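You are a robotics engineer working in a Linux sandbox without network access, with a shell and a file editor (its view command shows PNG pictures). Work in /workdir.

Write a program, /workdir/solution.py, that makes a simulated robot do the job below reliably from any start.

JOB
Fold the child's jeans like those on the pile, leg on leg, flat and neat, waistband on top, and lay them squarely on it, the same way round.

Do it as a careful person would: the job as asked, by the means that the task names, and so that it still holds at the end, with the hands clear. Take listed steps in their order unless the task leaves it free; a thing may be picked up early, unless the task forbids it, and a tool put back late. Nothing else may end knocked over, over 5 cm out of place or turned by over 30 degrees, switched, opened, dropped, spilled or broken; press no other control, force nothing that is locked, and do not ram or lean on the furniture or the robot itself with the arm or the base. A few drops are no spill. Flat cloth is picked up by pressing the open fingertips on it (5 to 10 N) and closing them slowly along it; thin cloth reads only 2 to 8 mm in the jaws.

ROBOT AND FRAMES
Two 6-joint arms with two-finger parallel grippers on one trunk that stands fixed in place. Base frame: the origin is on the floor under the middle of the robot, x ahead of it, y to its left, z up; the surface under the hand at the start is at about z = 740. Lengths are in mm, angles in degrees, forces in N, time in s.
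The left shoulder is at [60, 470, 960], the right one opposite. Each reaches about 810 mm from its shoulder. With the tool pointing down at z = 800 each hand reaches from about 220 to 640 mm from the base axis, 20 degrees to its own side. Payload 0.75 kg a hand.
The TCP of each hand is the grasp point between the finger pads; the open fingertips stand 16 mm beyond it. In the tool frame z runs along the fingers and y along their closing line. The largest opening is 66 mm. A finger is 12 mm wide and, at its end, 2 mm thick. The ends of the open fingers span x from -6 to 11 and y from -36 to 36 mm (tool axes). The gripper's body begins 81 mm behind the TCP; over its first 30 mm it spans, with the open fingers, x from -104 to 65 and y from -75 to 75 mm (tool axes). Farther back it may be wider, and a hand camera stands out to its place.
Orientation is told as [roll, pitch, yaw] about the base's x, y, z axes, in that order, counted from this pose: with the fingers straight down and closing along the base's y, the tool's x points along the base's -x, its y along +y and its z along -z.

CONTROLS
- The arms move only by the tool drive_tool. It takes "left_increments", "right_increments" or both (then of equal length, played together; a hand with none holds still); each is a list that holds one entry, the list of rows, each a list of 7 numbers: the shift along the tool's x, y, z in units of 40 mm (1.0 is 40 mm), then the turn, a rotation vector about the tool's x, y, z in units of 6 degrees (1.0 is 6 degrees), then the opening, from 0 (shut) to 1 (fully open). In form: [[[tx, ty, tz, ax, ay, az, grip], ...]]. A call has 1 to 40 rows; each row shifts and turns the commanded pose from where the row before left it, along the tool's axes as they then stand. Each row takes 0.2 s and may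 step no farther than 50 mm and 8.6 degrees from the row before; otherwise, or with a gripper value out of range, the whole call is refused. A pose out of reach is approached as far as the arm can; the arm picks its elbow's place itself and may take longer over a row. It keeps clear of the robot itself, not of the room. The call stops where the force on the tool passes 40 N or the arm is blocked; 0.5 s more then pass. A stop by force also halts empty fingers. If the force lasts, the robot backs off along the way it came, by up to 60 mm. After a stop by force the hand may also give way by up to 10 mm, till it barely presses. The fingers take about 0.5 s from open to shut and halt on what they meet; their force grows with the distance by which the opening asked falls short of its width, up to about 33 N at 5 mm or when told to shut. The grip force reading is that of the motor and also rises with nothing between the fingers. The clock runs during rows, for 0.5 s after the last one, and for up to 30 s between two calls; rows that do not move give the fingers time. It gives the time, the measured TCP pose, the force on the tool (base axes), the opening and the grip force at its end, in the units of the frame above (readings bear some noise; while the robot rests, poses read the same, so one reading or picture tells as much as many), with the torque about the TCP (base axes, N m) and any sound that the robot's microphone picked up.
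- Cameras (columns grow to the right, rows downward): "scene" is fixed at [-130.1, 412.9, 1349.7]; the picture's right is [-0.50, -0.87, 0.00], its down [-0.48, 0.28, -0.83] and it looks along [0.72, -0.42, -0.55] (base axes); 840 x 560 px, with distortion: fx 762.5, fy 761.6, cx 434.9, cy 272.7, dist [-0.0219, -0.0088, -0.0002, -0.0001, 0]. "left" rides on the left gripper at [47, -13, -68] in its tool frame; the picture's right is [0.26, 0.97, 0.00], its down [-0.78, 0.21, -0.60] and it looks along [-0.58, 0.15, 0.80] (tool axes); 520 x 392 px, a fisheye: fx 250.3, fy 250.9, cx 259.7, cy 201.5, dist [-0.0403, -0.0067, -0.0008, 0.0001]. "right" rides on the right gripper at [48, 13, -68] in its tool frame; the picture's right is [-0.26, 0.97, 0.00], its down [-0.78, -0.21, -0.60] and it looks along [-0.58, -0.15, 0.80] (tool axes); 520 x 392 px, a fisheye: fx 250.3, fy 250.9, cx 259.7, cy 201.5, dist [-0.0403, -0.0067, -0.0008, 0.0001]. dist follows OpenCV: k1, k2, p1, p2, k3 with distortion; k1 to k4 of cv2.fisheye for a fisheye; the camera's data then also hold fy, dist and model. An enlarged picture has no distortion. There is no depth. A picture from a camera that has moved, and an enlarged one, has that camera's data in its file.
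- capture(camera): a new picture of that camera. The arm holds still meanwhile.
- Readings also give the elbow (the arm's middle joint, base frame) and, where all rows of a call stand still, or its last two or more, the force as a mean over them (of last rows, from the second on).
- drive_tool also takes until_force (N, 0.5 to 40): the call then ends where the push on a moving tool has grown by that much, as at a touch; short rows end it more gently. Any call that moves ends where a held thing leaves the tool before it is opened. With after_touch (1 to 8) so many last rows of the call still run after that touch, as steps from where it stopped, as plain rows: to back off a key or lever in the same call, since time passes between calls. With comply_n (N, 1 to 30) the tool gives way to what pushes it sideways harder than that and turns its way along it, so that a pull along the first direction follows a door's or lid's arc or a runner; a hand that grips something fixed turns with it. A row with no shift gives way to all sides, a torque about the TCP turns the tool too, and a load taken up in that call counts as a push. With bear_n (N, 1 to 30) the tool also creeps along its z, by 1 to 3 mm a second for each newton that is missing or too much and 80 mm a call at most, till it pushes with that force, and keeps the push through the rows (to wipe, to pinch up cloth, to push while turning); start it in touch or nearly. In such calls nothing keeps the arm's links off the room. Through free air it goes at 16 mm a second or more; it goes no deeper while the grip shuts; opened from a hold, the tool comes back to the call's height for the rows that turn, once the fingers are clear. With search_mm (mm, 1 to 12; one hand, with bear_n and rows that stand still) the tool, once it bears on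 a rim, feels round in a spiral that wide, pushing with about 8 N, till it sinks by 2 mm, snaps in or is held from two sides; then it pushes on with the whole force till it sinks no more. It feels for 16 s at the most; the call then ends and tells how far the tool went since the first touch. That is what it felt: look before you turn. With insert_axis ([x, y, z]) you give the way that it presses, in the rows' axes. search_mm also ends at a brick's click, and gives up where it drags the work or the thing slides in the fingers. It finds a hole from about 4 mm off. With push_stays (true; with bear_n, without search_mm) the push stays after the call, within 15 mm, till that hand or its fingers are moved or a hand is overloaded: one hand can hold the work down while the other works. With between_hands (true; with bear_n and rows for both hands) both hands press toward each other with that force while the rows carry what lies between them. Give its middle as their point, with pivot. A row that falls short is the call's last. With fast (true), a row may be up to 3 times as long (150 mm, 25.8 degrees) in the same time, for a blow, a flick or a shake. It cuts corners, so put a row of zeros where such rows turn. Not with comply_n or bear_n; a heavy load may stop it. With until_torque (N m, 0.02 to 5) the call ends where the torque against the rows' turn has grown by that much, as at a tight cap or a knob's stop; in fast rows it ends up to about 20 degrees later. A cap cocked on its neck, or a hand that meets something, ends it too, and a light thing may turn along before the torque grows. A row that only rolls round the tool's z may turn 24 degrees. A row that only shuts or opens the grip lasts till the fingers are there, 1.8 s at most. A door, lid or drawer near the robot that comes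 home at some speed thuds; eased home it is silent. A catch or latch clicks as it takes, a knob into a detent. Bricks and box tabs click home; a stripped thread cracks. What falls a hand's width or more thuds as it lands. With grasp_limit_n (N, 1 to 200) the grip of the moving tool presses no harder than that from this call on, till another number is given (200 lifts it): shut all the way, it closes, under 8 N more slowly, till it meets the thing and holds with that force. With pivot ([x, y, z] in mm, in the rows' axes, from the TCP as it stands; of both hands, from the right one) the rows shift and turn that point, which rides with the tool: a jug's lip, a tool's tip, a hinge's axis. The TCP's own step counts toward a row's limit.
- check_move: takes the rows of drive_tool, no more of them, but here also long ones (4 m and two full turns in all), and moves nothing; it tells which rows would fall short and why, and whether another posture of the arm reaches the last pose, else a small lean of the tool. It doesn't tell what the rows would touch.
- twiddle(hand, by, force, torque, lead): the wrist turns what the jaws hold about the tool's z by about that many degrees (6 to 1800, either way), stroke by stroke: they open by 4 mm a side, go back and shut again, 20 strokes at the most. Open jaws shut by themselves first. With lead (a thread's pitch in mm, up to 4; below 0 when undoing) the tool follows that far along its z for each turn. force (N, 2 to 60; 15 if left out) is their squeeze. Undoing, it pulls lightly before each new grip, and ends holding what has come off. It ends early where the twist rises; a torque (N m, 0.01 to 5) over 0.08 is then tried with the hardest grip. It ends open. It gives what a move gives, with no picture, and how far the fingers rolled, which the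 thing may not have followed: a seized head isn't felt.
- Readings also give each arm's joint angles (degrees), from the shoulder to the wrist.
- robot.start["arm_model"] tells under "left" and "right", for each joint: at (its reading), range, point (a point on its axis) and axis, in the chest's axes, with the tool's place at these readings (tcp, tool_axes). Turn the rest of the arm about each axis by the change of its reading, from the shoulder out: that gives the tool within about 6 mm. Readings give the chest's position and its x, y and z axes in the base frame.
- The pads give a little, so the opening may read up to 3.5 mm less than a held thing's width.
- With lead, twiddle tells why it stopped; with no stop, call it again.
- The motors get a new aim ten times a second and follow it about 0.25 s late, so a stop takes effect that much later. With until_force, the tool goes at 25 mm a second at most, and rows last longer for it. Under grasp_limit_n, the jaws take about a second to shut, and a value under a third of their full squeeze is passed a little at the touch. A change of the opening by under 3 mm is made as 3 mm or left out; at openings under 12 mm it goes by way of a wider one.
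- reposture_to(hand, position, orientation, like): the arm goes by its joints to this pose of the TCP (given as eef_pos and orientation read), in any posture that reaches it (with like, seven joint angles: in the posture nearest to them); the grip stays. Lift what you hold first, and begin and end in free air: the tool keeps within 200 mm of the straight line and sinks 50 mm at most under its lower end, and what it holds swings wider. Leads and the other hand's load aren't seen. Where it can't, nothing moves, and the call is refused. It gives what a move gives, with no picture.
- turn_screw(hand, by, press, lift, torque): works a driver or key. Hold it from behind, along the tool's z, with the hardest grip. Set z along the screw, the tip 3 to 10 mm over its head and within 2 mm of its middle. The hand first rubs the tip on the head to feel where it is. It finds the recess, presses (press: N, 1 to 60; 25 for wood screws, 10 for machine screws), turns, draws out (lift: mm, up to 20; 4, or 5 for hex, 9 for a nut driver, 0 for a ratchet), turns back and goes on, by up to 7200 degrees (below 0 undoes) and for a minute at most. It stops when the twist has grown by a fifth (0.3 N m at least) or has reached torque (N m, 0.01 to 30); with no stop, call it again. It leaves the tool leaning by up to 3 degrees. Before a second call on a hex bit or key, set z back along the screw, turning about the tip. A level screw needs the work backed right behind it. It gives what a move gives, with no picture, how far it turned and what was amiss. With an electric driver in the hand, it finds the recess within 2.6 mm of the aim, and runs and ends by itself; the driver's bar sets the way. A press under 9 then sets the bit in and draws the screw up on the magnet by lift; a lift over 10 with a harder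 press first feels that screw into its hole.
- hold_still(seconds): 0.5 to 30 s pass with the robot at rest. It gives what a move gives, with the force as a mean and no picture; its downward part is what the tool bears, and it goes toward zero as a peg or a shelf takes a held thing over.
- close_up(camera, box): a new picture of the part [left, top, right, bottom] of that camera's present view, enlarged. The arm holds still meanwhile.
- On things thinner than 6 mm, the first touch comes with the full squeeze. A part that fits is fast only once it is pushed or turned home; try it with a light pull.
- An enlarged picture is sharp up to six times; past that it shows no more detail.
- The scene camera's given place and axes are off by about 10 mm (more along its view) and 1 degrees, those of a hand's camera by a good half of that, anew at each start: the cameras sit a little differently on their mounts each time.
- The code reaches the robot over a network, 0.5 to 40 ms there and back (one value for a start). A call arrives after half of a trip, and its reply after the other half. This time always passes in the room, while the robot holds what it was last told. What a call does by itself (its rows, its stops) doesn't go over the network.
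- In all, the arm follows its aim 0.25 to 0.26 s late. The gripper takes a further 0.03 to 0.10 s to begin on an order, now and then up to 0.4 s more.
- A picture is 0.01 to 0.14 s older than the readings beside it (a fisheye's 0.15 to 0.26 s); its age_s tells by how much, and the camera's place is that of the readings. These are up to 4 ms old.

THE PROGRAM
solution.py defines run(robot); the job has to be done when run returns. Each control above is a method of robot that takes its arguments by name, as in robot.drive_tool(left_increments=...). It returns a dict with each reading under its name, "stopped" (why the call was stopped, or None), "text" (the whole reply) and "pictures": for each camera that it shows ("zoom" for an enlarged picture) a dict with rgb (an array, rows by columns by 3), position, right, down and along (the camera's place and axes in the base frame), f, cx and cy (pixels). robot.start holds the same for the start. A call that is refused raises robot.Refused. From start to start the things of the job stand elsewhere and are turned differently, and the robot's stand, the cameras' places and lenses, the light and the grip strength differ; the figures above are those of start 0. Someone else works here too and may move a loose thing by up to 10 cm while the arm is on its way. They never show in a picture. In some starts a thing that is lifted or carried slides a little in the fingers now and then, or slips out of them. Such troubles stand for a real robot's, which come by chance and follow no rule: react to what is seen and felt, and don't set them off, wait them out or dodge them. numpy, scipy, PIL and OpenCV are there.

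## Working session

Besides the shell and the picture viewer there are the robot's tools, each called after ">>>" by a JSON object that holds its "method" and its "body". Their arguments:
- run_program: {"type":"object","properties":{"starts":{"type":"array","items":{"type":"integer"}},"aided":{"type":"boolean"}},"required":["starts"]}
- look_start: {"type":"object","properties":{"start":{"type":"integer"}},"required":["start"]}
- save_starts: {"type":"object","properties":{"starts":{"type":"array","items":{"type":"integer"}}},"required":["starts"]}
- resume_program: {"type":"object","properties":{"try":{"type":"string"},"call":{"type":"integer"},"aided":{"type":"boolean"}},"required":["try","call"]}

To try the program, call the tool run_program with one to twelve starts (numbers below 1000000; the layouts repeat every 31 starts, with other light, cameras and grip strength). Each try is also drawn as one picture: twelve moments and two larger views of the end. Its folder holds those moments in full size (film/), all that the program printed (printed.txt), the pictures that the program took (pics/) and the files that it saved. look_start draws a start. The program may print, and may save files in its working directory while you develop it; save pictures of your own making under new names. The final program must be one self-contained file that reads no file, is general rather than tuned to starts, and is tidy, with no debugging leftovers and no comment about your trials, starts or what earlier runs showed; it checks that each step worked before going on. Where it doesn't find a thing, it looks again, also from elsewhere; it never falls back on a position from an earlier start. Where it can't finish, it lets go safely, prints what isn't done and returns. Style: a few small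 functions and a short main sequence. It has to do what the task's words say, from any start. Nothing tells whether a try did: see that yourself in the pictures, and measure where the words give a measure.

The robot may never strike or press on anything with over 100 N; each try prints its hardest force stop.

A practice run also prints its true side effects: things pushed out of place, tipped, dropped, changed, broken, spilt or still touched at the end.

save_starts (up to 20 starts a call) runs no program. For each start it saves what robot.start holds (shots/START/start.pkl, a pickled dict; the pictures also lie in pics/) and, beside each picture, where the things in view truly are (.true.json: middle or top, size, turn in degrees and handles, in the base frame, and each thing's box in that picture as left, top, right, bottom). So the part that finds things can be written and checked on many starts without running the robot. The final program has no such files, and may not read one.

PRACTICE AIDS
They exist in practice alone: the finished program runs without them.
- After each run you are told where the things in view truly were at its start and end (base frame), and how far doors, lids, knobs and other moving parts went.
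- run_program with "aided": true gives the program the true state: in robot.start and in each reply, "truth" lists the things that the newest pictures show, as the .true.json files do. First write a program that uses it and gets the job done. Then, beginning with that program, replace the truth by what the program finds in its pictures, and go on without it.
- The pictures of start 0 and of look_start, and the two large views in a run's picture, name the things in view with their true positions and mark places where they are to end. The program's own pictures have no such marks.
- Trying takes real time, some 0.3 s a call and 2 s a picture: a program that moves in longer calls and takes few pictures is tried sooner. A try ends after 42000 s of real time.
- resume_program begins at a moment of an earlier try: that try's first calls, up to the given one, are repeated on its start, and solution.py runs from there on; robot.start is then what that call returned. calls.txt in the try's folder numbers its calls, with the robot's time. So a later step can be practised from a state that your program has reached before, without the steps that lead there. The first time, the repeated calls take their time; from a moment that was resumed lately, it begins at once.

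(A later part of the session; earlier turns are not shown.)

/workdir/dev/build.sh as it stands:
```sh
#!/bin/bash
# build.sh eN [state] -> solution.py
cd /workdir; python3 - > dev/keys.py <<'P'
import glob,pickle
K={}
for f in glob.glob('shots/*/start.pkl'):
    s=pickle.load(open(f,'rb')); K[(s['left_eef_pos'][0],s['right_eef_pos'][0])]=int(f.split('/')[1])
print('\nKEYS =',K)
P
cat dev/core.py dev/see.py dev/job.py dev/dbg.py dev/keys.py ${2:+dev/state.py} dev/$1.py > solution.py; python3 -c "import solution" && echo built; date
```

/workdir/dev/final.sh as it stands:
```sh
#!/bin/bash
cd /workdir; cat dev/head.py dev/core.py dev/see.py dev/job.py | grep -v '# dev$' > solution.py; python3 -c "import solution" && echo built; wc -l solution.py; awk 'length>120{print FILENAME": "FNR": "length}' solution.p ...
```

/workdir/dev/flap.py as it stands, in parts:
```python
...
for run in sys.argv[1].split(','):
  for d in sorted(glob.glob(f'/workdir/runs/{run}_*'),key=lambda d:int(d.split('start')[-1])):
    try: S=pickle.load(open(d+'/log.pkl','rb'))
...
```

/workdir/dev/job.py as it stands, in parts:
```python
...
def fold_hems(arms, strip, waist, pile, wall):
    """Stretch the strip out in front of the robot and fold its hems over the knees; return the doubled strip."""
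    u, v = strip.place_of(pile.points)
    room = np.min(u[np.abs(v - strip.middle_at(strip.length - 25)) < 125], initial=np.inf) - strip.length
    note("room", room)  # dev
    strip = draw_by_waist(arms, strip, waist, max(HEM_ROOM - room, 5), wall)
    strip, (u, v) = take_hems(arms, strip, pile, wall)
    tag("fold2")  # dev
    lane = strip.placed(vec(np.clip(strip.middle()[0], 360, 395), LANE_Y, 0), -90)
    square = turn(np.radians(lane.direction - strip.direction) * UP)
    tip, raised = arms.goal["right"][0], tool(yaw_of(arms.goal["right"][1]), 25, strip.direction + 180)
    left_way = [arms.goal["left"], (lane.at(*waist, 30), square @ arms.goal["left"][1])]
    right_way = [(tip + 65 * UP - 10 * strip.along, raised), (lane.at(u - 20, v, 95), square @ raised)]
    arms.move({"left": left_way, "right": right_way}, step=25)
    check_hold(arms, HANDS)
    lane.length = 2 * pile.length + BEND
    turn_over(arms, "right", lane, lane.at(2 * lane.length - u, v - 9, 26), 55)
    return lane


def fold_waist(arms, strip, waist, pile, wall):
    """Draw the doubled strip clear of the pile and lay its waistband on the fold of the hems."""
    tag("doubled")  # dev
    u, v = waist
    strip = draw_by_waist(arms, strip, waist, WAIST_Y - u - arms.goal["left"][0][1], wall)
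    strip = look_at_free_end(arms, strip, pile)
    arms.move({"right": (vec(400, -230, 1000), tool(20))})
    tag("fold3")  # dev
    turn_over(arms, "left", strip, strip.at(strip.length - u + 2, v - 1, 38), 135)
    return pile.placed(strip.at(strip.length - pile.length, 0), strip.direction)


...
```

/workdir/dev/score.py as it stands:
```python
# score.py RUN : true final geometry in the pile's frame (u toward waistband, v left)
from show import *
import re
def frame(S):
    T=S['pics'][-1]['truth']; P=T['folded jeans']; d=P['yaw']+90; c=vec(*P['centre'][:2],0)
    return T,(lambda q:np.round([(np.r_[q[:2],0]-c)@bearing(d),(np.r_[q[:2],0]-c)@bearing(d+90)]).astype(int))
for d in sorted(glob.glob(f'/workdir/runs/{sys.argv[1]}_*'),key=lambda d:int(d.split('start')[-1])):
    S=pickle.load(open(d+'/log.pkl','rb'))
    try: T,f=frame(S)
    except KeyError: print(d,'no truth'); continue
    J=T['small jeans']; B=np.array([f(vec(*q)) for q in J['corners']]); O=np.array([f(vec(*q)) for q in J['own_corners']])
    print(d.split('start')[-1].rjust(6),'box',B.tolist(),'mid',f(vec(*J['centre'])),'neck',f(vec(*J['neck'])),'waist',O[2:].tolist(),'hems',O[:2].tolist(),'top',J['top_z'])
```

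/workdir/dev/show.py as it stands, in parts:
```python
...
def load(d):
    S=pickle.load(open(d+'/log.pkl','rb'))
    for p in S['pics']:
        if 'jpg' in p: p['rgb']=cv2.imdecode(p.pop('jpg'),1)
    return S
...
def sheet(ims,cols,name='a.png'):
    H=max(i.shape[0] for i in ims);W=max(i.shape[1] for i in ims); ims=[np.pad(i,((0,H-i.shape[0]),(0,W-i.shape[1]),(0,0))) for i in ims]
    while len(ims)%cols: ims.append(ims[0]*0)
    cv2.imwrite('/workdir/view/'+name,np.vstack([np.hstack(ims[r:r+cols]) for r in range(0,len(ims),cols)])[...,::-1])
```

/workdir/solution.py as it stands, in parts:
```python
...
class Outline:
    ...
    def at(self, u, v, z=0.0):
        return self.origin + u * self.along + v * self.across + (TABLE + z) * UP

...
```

```bash
cd /workdir/dev; python3 - <<'P'
s=open('job.py').read()
s=s.replace("lane.at(2 * lane.length - u, v - 9, 26)","lane.at(2 * lane.length - u, v - 1, 26)")
s=s.replace("strip.at(strip.length - u + 2, v - 1, 38)","strip.at(strip.length - u + 2, v - 3, 38)")
open('job.py','w').write(s)
P
diff job_034.py job.py; ./build.sh e0
```

```text
384c384
<     turn_over(arms, "right", lane, lane.at(2 * lane.length - u, v - 9, 26), 55)
---
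>     turn_over(arms, "right", lane, lane.at(2 * lane.length - u, v - 1, 26), 55)
396c396
<     turn_over(arms, "left", strip, strip.at(strip.length - u + 2, v - 1, 38), 135)
---
>     turn_over(arms, "left", strip, strip.at(strip.length - u + 2, v - 3, 38), 135)
built
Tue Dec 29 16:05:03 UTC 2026
```

>>> {"method": "run_program", "body": {"starts": [2042,244,275,229,235,238,250,241,231,233,224,242], "aided": true}}

```text
start 2042: the program ran to its end; ended at 156 s after 126 calls; force stops 0; side effects: none; picture: runs/038_start2042/film.png
truly, at the start (base frame, mm): small jeans middle [404.0, 141.0, 744.0], its own corners (two of the hem, then the upper outer ends) [[184.0, -157.0, 749.0], [558.0, -196.0, 749.0], [564.0, 451.0, 748.0], [314.0, 476.0, 751.0]], the middle of its top edge [437.0, 465.0, 742.0], 100% lying open; folded jeans middle [372.0, -398.0, 779.0], turned -80.0 degrees; pitcher middle [753.0, 510.0, 825.0], turned -99.0 degrees
truly, at the end (base frame, mm): small jeans middle [378.0, -405.0, 806.0], its own corners (two of the hem, then the upper outer ends) [[362.0, -488.0, 821.0], [351.0, -483.0, 806.0], [487.0, -395.0, 826.0], [473.0, -414.0, 836.0]], the middle of its top edge [460.0, -301.0, 817.0], 24% lying open; folded jeans middle [372.0, -398.0, 779.0], turned -80.0 degrees; folded jeans middle [364.0, -405.0, 753.0], turned -83.0 degrees
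Done

start 244: the program ran to its end; ended at 158 s after 126 calls; force stops 0; side effects: none; picture: runs/038_start244/film.png
truly, at the start (base frame, mm): small jeans middle [404.0, 141.0, 744.0], its own corners (two of the hem, then the upper outer ends) [[184.0, -157.0, 749.0], [558.0, -196.0, 749.0], [564.0, 451.0, 748.0], [314.0, 476.0, 751.0]], the middle of its top edge [437.0, 464.0, 742.0], 100% lying open; folded jeans middle [372.0, -398.0, 779.0], turned -80.0 degrees
truly, at the end (base frame, mm): small jeans middle [390.0, -401.0, 806.0], its own corners (two of the hem, then the upper outer ends) [[377.0, -486.0, 820.0], [371.0, -484.0, 804.0], [499.0, -389.0, 828.0], [485.0, -397.0, 837.0]], the middle of its top edge [466.0, -287.0, 813.0], 25% lying open; folded jeans middle [372.0, -398.0, 779.0], turned -80.0 degrees; folded jeans middle [364.0, -405.0, 753.0], turned -83.0 degrees
Done

start 275: the program ran to its end; ended at 151 s after 125 calls; force stops 0; side effects: none; picture: runs/038_start275/film.png
truly, at the start (base frame, mm): small jeans middle [404.0, 141.0, 744.0], its own corners (two of the hem, then the upper outer ends) [[184.0, -157.0, 749.0], [558.0, -196.0, 749.0], [564.0, 451.0, 748.0], [314.0, 476.0, 751.0]], the middle of its top edge [437.0, 465.0, 742.0], 100% lying open; folded jeans middle [372.0, -398.0, 779.0], turned -80.0 degrees
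truly, at the end (base frame, mm): small jeans middle [385.0, -403.0, 806.0], its own corners (two of the hem, then the upper outer ends) [[369.0, -494.0, 822.0], [365.0, -484.0, 804.0], [492.0, -384.0, 825.0], [480.0, -414.0, 831.0]], the middle of its top edge [467.0, -301.0, 822.0], 25% lying open; folded jeans middle [372.0, -398.0, 779.0], turned -80.0 degrees; folded jeans middle [364.0, -405.0, 753.0], turned -83.0 degrees
solution.py:761: RuntimeWarning: invalid value encountered in arccos
  note(hand, "back", np.linalg.norm(spot - spots[0][0]), "turn", outward - spots[0][1], "lean", np.degrees(np.arccos(-pose[1][2, 2])))  # dev
Done

start 229: the program ran to its end; ended at 154 s after 126 calls; force stops 0; side effects: none; picture: runs/038_start229/film.png
truly, at the start (base frame, mm): small jeans middle [408.0, 134.0, 744.0], its own corners (two of the hem, then the upper outer ends) [[180.0, -158.0, 749.0], [553.0, -207.0, 749.0], [576.0, 440.0, 748.0], [326.0, 471.0, 751.0]], the middle of its top edge [449.0, 457.0, 742.0], 100% lying open; folded jeans middle [478.0, -403.0, 779.0], turned -68.0 degrees; folded jeans middle [473.0, -412.0, 753.0], turned -71.0 degrees; pitcher middle [753.0, 510.0, 825.0], turned -99.0 degrees
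truly, at the end (base frame, mm): small jeans middle [484.0, -404.0, 806.0], its own corners (two of the hem, then the upper outer ends) [[466.0, -415.0, 814.0], [479.0, -493.0, 809.0], [592.0, -371.0, 830.0], [578.0, -381.0, 842.0]], the middle of its top edge [539.0, -277.0, 812.0], 25% lying open; folded jeans middle [478.0, -403.0, 779.0], turned -68.0 degrees; folded jeans middle [473.0, -412.0, 753.0], turned -71.0 degrees; soap bar middle [762.0, -510.0, 754.0], turned -88.0 degrees
Done

start 235: the program ran to its end; ended at 153 s after 126 calls; force stops 0; side effects: none; picture: runs/038_start235/film.png
truly, at the start (base frame, mm): small jeans middle [414.0, 101.0, 744.0], its own corners (two of the hem, then the upper outer ends) [[188.0, -193.0, 749.0], [560.0, -239.0, 749.0], [580.0, 407.0, 748.0], [331.0, 438.0, 751.0]], the middle of its top edge [454.0, 424.0, 742.0], 100% lying open; folded jeans middle [500.0, -401.0, 779.0], turned -62.0 degrees; folded jeans middle [496.0, -410.0, 753.0], turned -64.0 degrees
truly, at the end (base frame, mm): small jeans middle [511.0, -405.0, 806.0], its own corners (two of the hem, then the upper outer ends) [[504.0, -493.0, 820.0], [498.0, -487.0, 805.0], [612.0, -373.0, 823.0], [600.0, -390.0, 838.0]], the middle of its top edge [555.0, -282.0, 817.0], 23% lying open; folded jeans middle [500.0, -401.0, 779.0], turned -62.0 degrees; folded jeans middle [496.0, -410.0, 753.0], turned -64.0 degrees; soap bar middle [762.0, -510.0, 754.0], turned -88.0 degrees
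solution.py:761: RuntimeWarning: invalid value encountered in arccos
  note(hand, "back", np.linalg.norm(spot - spots[0][0]), "turn", outward - spots[0][1], "lean", np.degrees(np.arccos(-pose[1][2, 2])))  # dev
Done

start 238: the program ran to its end; ended at 157 s after 128 calls; force stops 0; side effects: none; picture: runs/038_start238/film.png
truly, at the start (base frame, mm): small jeans middle [406.0, 180.0, 744.0], its own corners (two of the hem, then the upper outer ends) [[226.0, -144.0, 749.0], [601.0, -135.0, 749.0], [526.0, 507.0, 748.0], [275.0, 501.0, 751.0]], the middle of its top edge [399.0, 505.0, 742.0], 100% lying open; pitcher middle [703.0, 560.0, 825.0], turned -99.0 degrees; folded jeans middle [365.0, -355.0, 779.0], turned -83.0 degrees
truly, at the end (base frame, mm): small jeans middle [371.0, -363.0, 806.0], its own corners (two of the hem, then the upper outer ends) [[346.0, -440.0, 822.0], [346.0, -438.0, 805.0], [478.0, -359.0, 822.0], [461.0, -384.0, 831.0]], the middle of its top edge [456.0, -267.0, 819.0], 24% lying open; folded jeans middle [365.0, -355.0, 779.0], turned -83.0 degrees; folded jeans middle [356.0, -360.0, 753.0], turned -86.0 degrees; soap bar middle [712.0, -460.0, 754.0], turned -88.0 degrees
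Done

start 250: the program ran to its end; ended at 178 s after 152 calls; force stops 0; side effects: none; picture: runs/038_start250/film.png
truly, at the start (base frame, mm): small jeans middle [417.0, 137.0, 744.0], its own corners (two of the hem, then the upper outer ends) [[223.0, -179.0, 749.0], [598.0, -186.0, 749.0], [550.0, 459.0, 748.0], [299.0, 463.0, 751.0]], the middle of its top edge [423.0, 462.0, 742.0], 100% lying open; pitcher middle [753.0, 560.0, 825.0], turned -99.0 degrees
truly, at the end (base frame, mm): small jeans middle [514.0, -297.0, 806.0], its own corners (two of the hem, then the upper outer ends) [[475.0, -372.0, 821.0], [470.0, -365.0, 805.0], [624.0, -290.0, 825.0], [611.0, -324.0, 833.0]], the middle of its top edge [610.0, -211.0, 823.0], 25% lying open; folded jeans middle [510.0, -291.0, 779.0], turned -89.0 degrees; folded jeans middle [506.0, -293.0, 753.0], turned -92.0 degrees; soap bar middle [762.0, -460.0, 754.0], turned -88.0 degrees
Done

start 241: the program ran to its end; ended at 151 s after 125 calls; force stops 0; side effects: none; picture: runs/038_start241/film.png
truly, at the start (base frame, mm): small jeans middle [449.0, 132.0, 744.0], its own corners (two of the hem, then the upper outer ends) [[218.0, -158.0, 749.0], [590.0, -210.0, 749.0], [620.0, 436.0, 748.0], [371.0, 470.0, 751.0]], the middle of its top edge [494.0, 454.0, 742.0], 100% lying open; folded jeans middle [513.0, -346.0, 779.0], turned -88.0 degrees; folded jeans middle [507.0, -348.0, 753.0], turned -91.0 degrees; pitcher middle [803.0, 510.0, 825.0], turned -99.0 degrees
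truly, at the end (base frame, mm): small jeans middle [517.0, -350.0, 806.0], its own corners (two of the hem, then the upper outer ends) [[480.0, -424.0, 820.0], [470.0, -421.0, 804.0], [626.0, -358.0, 823.0], [614.0, -373.0, 837.0]], the middle of its top edge [619.0, -260.0, 817.0], 24% lying open; folded jeans middle [513.0, -346.0, 779.0], turned -88.0 degrees; folded jeans middle [507.0, -348.0, 753.0], turned -91.0 degrees; soap bar middle [812.0, -510.0, 754.0], turned -88.0 degrees
Done

start 231: the program ran to its end; ended at 151 s after 129 calls; force stops 0; side effects: none; picture: runs/038_start231/film.png
truly, at the start (base frame, mm): small jeans middle [505.0, 129.0, 744.0], its own corners (two of the hem, then the upper outer ends) [[341.0, -203.0, 749.0], [715.0, -176.0, 749.0], [609.0, 462.0, 748.0], [359.0, 443.0, 751.0]], the middle of its top edge [482.0, 453.0, 742.0], 100% lying open; pitcher middle [853.0, 510.0, 825.0], turned -99.0 degrees
truly, at the end (base frame, mm): small jeans middle [504.0, -416.0, 806.0], its own corners (two of the hem, then the upper outer ends) [[443.0, -468.0, 825.0], [442.0, -467.0, 807.0], [596.0, -474.0, 823.0], [577.0, -478.0, 835.0]], the middle of its top edge [630.0, -382.0, 819.0], 25% lying open; folded jeans middle [496.0, -405.0, 779.0], turned -118.0 degrees; folded jeans middle [489.0, -410.0, 753.0], turned -120.0 degrees
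Done

start 233: the program ran to its end; ended at 152 s after 127 calls; force stops 0; side effects: none; picture: runs/038_start233/film.png
truly, at the start (base frame, mm): small jeans middle [410.0, 99.0, 744.0], its own corners (two of the hem, then the upper outer ends) [[281.0, -248.0, 749.0], [651.0, -183.0, 749.0], [480.0, 441.0, 748.0], [232.0, 396.0, 751.0]], the middle of its top edge [354.0, 419.0, 742.0], 100% lying open; folded jeans middle [479.0, -337.0, 779.0], turned -91.0 degrees; folded jeans middle [476.0, -341.0, 753.0], turned -94.0 degrees; pitcher middle [753.0, 510.0, 825.0], turned -99.0 degrees
truly, at the end (base frame, mm): small jeans middle [490.0, -339.0, 806.0], its own corners (two of the hem, then the upper outer ends) [[451.0, -408.0, 817.0], [445.0, -409.0, 801.0], [596.0, -362.0, 823.0], [582.0, -368.0, 838.0]], the middle of its top edge [594.0, -254.0, 813.0], 23% lying open; folded jeans middle [479.0, -337.0, 779.0], turned -91.0 degrees; folded jeans middle [476.0, -341.0, 753.0], turned -94.0 degrees; soap bar middle [762.0, -510.0, 754.0], turned -88.0 degrees
Done

start 224: the program ran to its end; ended at 196 s after 171 calls; force stops 1, the hardest at 40 N; side effects: none; picture: runs/038_start224/film.png
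truly, at the start (base frame, mm): small jeans middle [413.0, 95.0, 744.0], its own corners (two of the hem, then the upper outer ends) [[283.0, -252.0, 749.0], [653.0, -188.0, 749.0], [484.0, 436.0, 748.0], [236.0, 393.0, 751.0]], the middle of its top edge [358.0, 415.0, 742.0], 100% lying open; pitcher middle [753.0, 510.0, 825.0], turned -99.0 degrees
truly, at the end (base frame, mm): small jeans middle [410.0, -392.0, 806.0], its own corners (two of the hem, then the upper outer ends) [[409.0, -462.0, 817.0], [408.0, -463.0, 803.0], [513.0, -369.0, 823.0], [503.0, -386.0, 836.0]], the middle of its top edge [460.0, -277.0, 822.0], 23% lying open; folded jeans middle [403.0, -388.0, 779.0], turned -63.0 degrees; folded jeans middle [399.0, -397.0, 753.0], turned -65.0 degrees; soap bar middle [762.0, -510.0, 754.0], turned -88.0 degrees
Trouble: a move was stopped (stopped in row 6 (left hand): the force on the tool passed its limit at 40 N (the readings are from after the stop); the commanded pose is now the measured one)
Done

start 242: the program ran to its end; ended at 157 s after 127 calls; force stops 0; side effects: none; picture: runs/038_start242/film.png
truly, at the start (base frame, mm): small jeans middle [374.0, 75.0, 744.0], its own corners (two of the hem, then the upper outer ends) [[212.0, -258.0, 749.0], [586.0, -229.0, 749.0], [476.0, 408.0, 748.0], [226.0, 389.0, 751.0]], the middle of its top edge [349.0, 399.0, 742.0], 100% lying open; pitcher middle [753.0, 510.0, 825.0], turned -99.0 degrees
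truly, at the end (base frame, mm): small jeans middle [493.0, -394.0, 806.0], its own corners (two of the hem, then the upper outer ends) [[439.0, -464.0, 821.0], [437.0, -459.0, 807.0], [604.0, -413.0, 823.0], [585.0, -439.0, 833.0]], the middle of its top edge [603.0, -324.0, 822.0], 24% lying open; folded jeans middle [477.0, -385.0, 779.0], turned -95.0 degrees; folded jeans middle [473.0, -391.0, 753.0], turned -98.0 degrees; soap bar middle [762.0, -510.0, 754.0], turned -88.0 degrees
Done
```

```bash
cd /workdir/dev; python3 score.py 038; python3 flap.py 038 pic | head -15; cp ../view/a.png ../view/b.png; grep -H -E "TROUBLE|!!" ../runs/038_start*/log.txt | cut -c1-220 | head; python3 pk.py 038 2042,244,275,229,235,238,250,241,231,233,224,242
```

```text
   224 box [[119, -70], [103, 77], [-125, 70], [-125, -88]] mid [ 4 -7] neck [101  73] waist [[107, -33], [90, -44]] hems [[-28, -69], [-30, -69]] top 843.0
   229 box [[109, -84], [107, 93], [-125, 80], [-114, -87]] mid [ 5 -3] neck [104  94] waist [[118, -13], [101, -17]] hems [[-16, -7], [-33, -84]] top 844.0
   231 box [[111, 87], [-119, 73], [-114, -86], [127, -79]] mid [12 -6] neck [108  83] waist [[121, -14], [106, -26]] hems [[-17, -81], [-19, -80]] top 840.0
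   233 box [[124, -69], [115, 86], [-115, 77], [-114, -82]] mid [11 -2] neck [114  85] waist [[117, -23], [104, -29]] hems [[-27, -71], [-33, -73]] top 845.0
   235 box [[117, -79], [107, 81], [-115, 73], [-115, -87]] mid [ 8 -9] neck [104  79] waist [[112, -28], [93, -37]] hems [[-40, -83], [-42, -75]] top 845.0
   238 box [[119, -80], [105, 81], [-121, 73], [-123, -87]] mid [ 5 -9] neck [101  76] waist [[112, -18], [92, -40]] hems [[-29, -82], [-29, -80]] top 840.0
   241 box [[113, -77], [110, 86], [-121, 75], [-121, -83]] mid [ 4 -4] neck [109  82] waist [[113, -16], [100, -31]] hems [[-36, -77], [-46, -73]] top 844.0
   242 box [[124, 81], [-104, 71], [-106, -95], [125, -81]] mid [17 -8] neck [120  72] waist [[129, -17], [112, -44]] hems [[-31, -82], [-33, -77]] top 842.0
   244 box [[126, -80], [114, 93], [-115, 74], [-97, -93]] mid [17 -6] neck [112  93] waist [[127, -13], [111, -19]] hems [[-10, -88], [-16, -85]] top 841.0
   250 box [[111, -89], [109, 87], [-116, 77], [-122, -89]] mid [ 4 -6] neck [101  78] waist [[114, -1], [100, -35]] hems [[-36, -80], [-41, -73]] top 841.0
   275 box [[125, -82], [115, 86], [-116, 74], [-116, -84]] mid [12 -7] neck [110  79] waist [[121, -7], [104, -35]] hems [[-20, -94], [-22, -83]] top 839.0
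  2042 box [[119, -77], [105, 85], [-125, 73], [-123, -86]] mid [ 5 -8] neck [104  80] waist [[114, -17], [97, -33]] hems [[-25, -87], [-35, -80]] top 843.0
swerveR swerveL dir heldv waistv Edir hem_u knee body flap OVER run start L
[[   0  -30  -90  -32   24  -89  145  -86  -89  -90    2   38  238   21]
 [   0  -30  -90  -35   24  -90  148  -95  -93  -93   -1   38  250    2]
 [   0    0  -87  -35   27  -90  155  -94  -95  -93   -1   38  242   25]
 [   0  -26  -87  -30   22  -90  140  -88  -89  -93    5   38  231   14]
 [   0    0  -82  -31   29  -90  146  -82  -89  -89    3   38  224    7]
 [   0    0  -80  -32   25  -88  145  -92  -93  -94    2   38  233   16]
 [   6  -22 -101  -27   21  -90  147  -88  -89  -93    4   38  241   24]
 [  16  -32  -97  -32   25  -91  140  -87  -86  -89    3   38 2042   27]
 [  18    0  -99  -27   26  -87  162  -94  -94  -95    1   38  235   18]
 [  18  -32  -96  -44   32  -92  134  -90  -92 -101   10   38  275   27]
 [  18  -32  -96  -35   26  -92  137  -86  -88  -90    3   38  244   27]
 [  24  -26  -99  -30   29  -92  125  -83  -86  -90    5   38  229   12]]
over 3.012992912861931 2.8205761829661093
fit 1,swR,swL,dir,heldv [0.47, 0.16, -0.07, 0.09, -0.12] se [1.45, 0.12, 0.06, 0.18, 0.17] res 2.1584394613523665
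../runs/038_start224/log.txt:   !! stopped in row 6 (left hand): the force on the tool passed its limit at 40 N (the readings are from after the stop); the commanded pose is now the measured one
../runs/038_start224/log.txt:  > TROUBLE a move was stopped (stopped in row 6 (left hand): the force on the tool passed its limit at 40 N (the readings are from after the stop); the commanded pose is now the measured one
```

View /workdir/view/a.png

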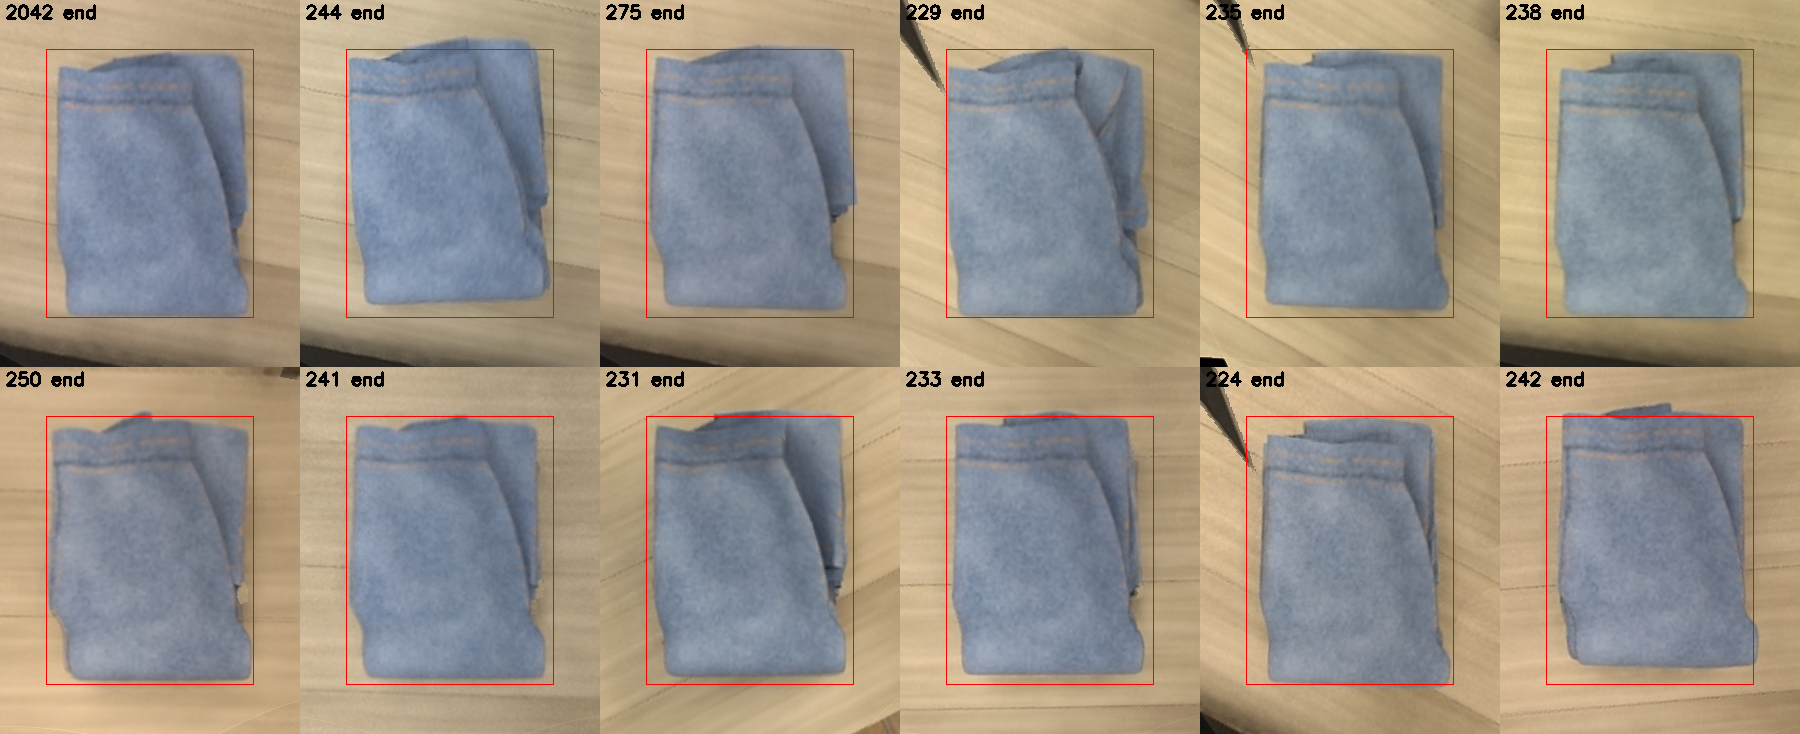

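View /workdir/view/b.png

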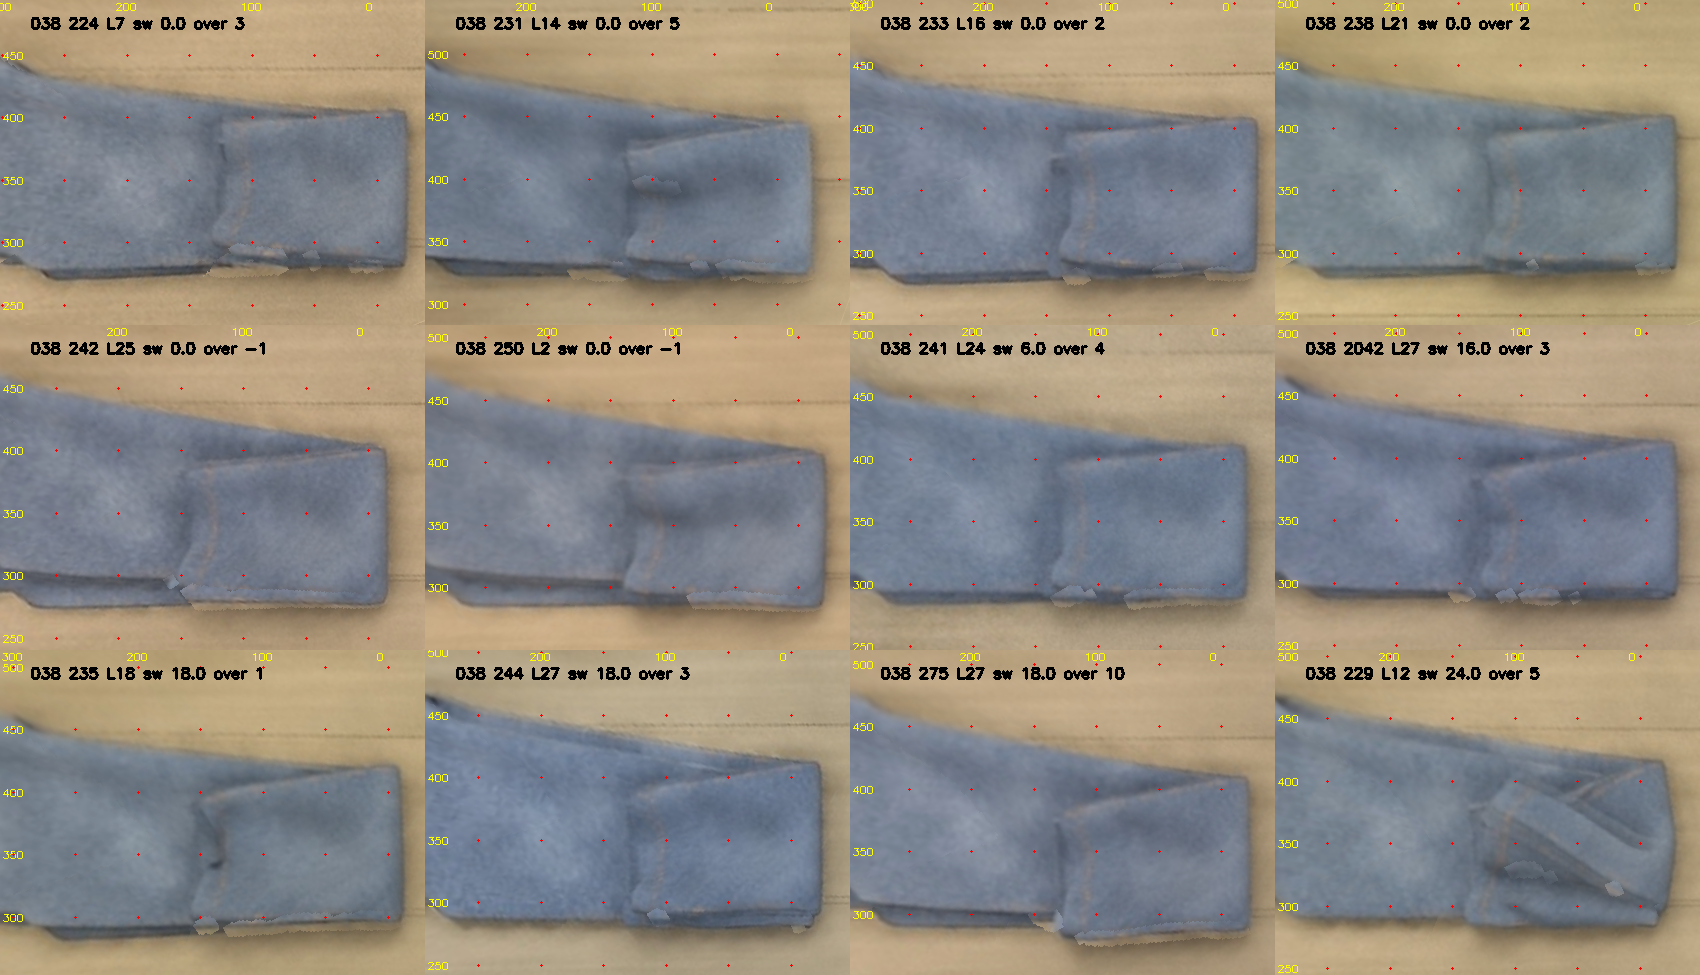

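```bash
cd /workdir/dev; sed -n '/== hem/,/== doubled/p' ../runs/038_start229/log.txt | cut -c1-170; echo; grep -n -B22 -A6 "!! stopped" ../runs/038_start224/log.txt | cut -c1-170
cat > hp.py <<'E'
from show import *
ims=[]
for n in sys.argv[3:]:
    S=load('/workdir/runs/'+n.replace('_','_start'))
    for t in sys.argv[1].split(','):
        t,i=t.split(':'); p=[p for p in S['pics'] if p['tag']==t][int(i)]
        im=np.clip(p['rgb']*(185/np.percentile(p['rgb'],92)),0,255).astype(np.uint8); cv2.putText(im,f'{n} {t}:{i}',(5,20),0,.6,(255,255,0),2); ims.append(im)
sheet(ims,int(sys.argv[2]))
E
python3 hp.py hem:-2,hem:-1,fold2:-1 3 038_229 038_235 038_275
```

```text
== hem
#56 t=63.5 r goal=[262, -79, 1010] off=[-1, 0, 5] ang=1 F=[-3, -5, -2] w=65.8
#58 t=65.4 r goal=[275, -87, 1010] off=[0, 0, 4] ang=0 F=[2, 4, 2] w=65.8
  > SEEN end of strip origin [358.8 484.2] dir -98.5 L 652.4 W 173.6
  > moved by 3.0 -1.2 turn 0.0
#60 t=69.5 r goal=[248, -155, 790] off=[-2, 6, 8] ang=1 F=[-2, -1, 4] w=65.8
  > edge miss 2.5 bare% 0.2
#62 t=70.5 r goal=[249, -158, 776] off=[-2, 5, 7] ang=1 F=[-4, -2, 4] w=65.8
#63 t=71.2 r goal=[249, -157, 766] off=[0, 5, 7] ang=1 F=[-2, -3, 4] w=65.8
#64 t=72.0 r goal=[249, -157, 764] off=[0, 5, 8] ang=1 F=[-2, -2, 3] w=65.8
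#65 t=72.7 r goal=[249, -157, 761] off=[-1, 5, 8] ang=1 F=[-3, -3, 6] w=65.6
      truth own [[180, -152, 745], [174, -133, 759], [318, 466, 773], [334, 472, 759]] box [[424, 442], [318, 466], [169, -140], [269, -161]] top 805.0 neck [424.0, 442.0
#66 t=74.4 r goal=[240, -124, 765] off=[0, 4, 7] ang=1 F=[-2, -3, 2] w=65.8
      truth own [[180, -151, 752], [175, -132, 761], [318, 466, 773], [334, 472, 759]] box [[421, 446], [318, 466], [171, -140], [268, -155]] top 806.0 neck [424.0, 442.0
#67 t=75.5 r goal=[240, -124, 765] off=[0, 4, 8] ang=1 F=[-2, -2, 2] w=3.3
  > right scooped 603.7 -30.3 swerve 24.0 w 3.3
== fold2
      truth own [[302, -253, 805], [283, -239, 805], [332, 365, 774], [349, 373, 762]] box [[445, 339], [332, 365], [279, -244], [332, -253]] top 869.0 neck [434.0, 351.0
#69 t=78.6 l goal=[395, 337, 770] off=[0, 0, 3] ang=1 F=[-5, 3, 1] w=5.3
#69 t=78.6 r goal=[335, -209, 835] off=[-1, 3, 3] ang=1 F=[-5, -3, 0] w=3.3
      truth own [[348, -6, 811], [275, 48, 766], [333, 365, 774], [350, 373, 762]] box [[445, 338], [333, 365], [273, -92], [407, -96]] top 811.0 neck [434.0, 350.0, 799.
#70 t=81.1 r goal=[334, 22, 766] off=[2, 1, 7] ang=0 F=[-4, -9, 1] w=3.3
      truth own [[347, -5, 808], [275, 49, 764], [333, 365, 774], [350, 373, 762]] box [[446, 338], [333, 365], [273, -91], [407, -95]] top 808.0 neck [435.0, 350.0, 799.
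#71 t=81.8 r goal=[332, 21, 759] off=[5, 4, 11] ang=1 F=[1, 2, 2] w=3.3
      truth own [[334, -33, 807], [275, 46, 764], [333, 365, 774], [350, 372, 762]] box [[446, 338], [333, 365], [272, -93], [407, -97]] top 808.0 neck [435.0, 350.0, 799
#73 t=83.0 r goal=[332, 21, 759] off=[4, 5, 10] ang=1 F=[1, 3, 2] w=65.6
      truth own [[348, 24, 800], [274, 46, 763], [333, 365, 774], [350, 372, 762]] box [[446, 338], [333, 365], [272, -93], [407, -97]] top 807.0 neck [435.0, 350.0, 799.
#74 t=84.3 r goal=[332, 21, 849] off=[-3, -6, -19] ang=2 F=[0, 0, -2] w=65.6
== doubled

55-#38 t=42.8 l goal=[252, 323, 758] off=[8, -6, 7] ang=2 F=[2, -6, 2] w=2.6
56-#38 t=42.8 r goal=[297, -231, 767] off=[-2, 6, -3] ang=1 F=[4, 8, -4] w=2.9
57-      truth own [[281, -251, 748], [286, -229, 762], [245, 394, 768], [240, 395, 748]] box [[388, -233], [360, 415], [240, 395], [281, -251]] top 770.0 neck [360.0, 41
58-#41 t=44.0 l goal=[252, 323, 758] off=[6, -4, 5] ang=1 F=[1, -1, 2] w=66.0
59-#41 t=44.0 r goal=[297, -231, 767] off=[-3, 2, -4] ang=1 F=[3, 3, -3] w=66.0
60-#42 t=45.4 l goal=[252, 323, 848] off=[-1, 3, -7] ang=1 F=[0, 0, -5] w=66.0
61-#42 t=45.4 r goal=[297, -231, 857] off=[-3, 0, -6] ang=1 F=[0, 0, -3] w=66.0
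62-== strip
63-#43 t=49.2 l goal=[293, 266, 1010] off=[-2, 2, 1] ang=1 F=[-4, 5, -3] w=66.0
64-#43 t=49.2 r goal=[326, -124, 1010] off=[0, -3, 4] ang=1 F=[-5, -6, -3] w=66.0
65-#46 t=51.3 l goal=[297, 271, 1010] off=[0, -2, 1] ang=0 F=[4, -2, 3] w=66.0
66-#46 t=51.3 r goal=[344, -138, 1010] off=[1, 0, 3] ang=1 F=[2, 2, 3] w=66.0
67-  > SEEN jeans origin [274.1 410.8] dir -82.0 L 649.3 W 173.2
68-== waist
69-#49 t=55.0 l goal=[300, 410, 790] off=[0, -6, 5] ang=1 F=[-4, -3, 4] w=66.0
70-  > edge miss -0.5 bare% 0.8
71-#51 t=55.7 l goal=[301, 410, 779] off=[0, -5, 6] ang=1 F=[-3, -2, 4] w=66.0
72-#52 t=56.5 l goal=[300, 409, 767] off=[0, -5, 7] ang=1 F=[-2, -2, 4] w=66.0
73-#53 t=57.2 l goal=[300, 409, 765] off=[1, -5, 6] ang=1 F=[-3, -1, 4] w=66.0
74-#54 t=57.9 l goal=[300, 409, 763] off=[1, -5, 6] ang=1 F=[-4, -2, 6] w=65.8
75-#55 t=58.6 l goal=[300, 409, 762] off=[1, -4, 7] ang=1 F=[-6, 3, 10] w=65.0
76-#56 t=60.3 l goal=[305, 374, 767] off=[6, 19, 2] ang=2 F=[0, -2, 1] w=65.8
77:   !! stopped in row 6 (left hand): the force on the tool passed its limit at 40 N (the readings are from after the stop); the commanded pose is now the measured one
78-  > TROUBLE a move was stopped (stopped in row 6 (left hand): the force on the tool passed its limit at 40 N (the readings are from after the stop); the commanded pose
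79-== back off
80-#57 t=61.0 l goal=[311, 393, 769] off=[0, 0, 0] ang=0 F=[0, -1, 1] w=65.8
81-#57 t=61.0 r goal=[344, -138, 1010] off=[0, 0, 2] ang=1 F=[-1, -2, -2] w=66.0
82-#58 t=62.3 l goal=[311, 393, 859] off=[0, 2, -4] ang=1 F=[4, 1, -4] w=66.0
83-#58 t=62.3 r goal=[344, -138, 1100] off=[1, 1, -9] ang=1 F=[-2, -2, -3] w=66.0
```

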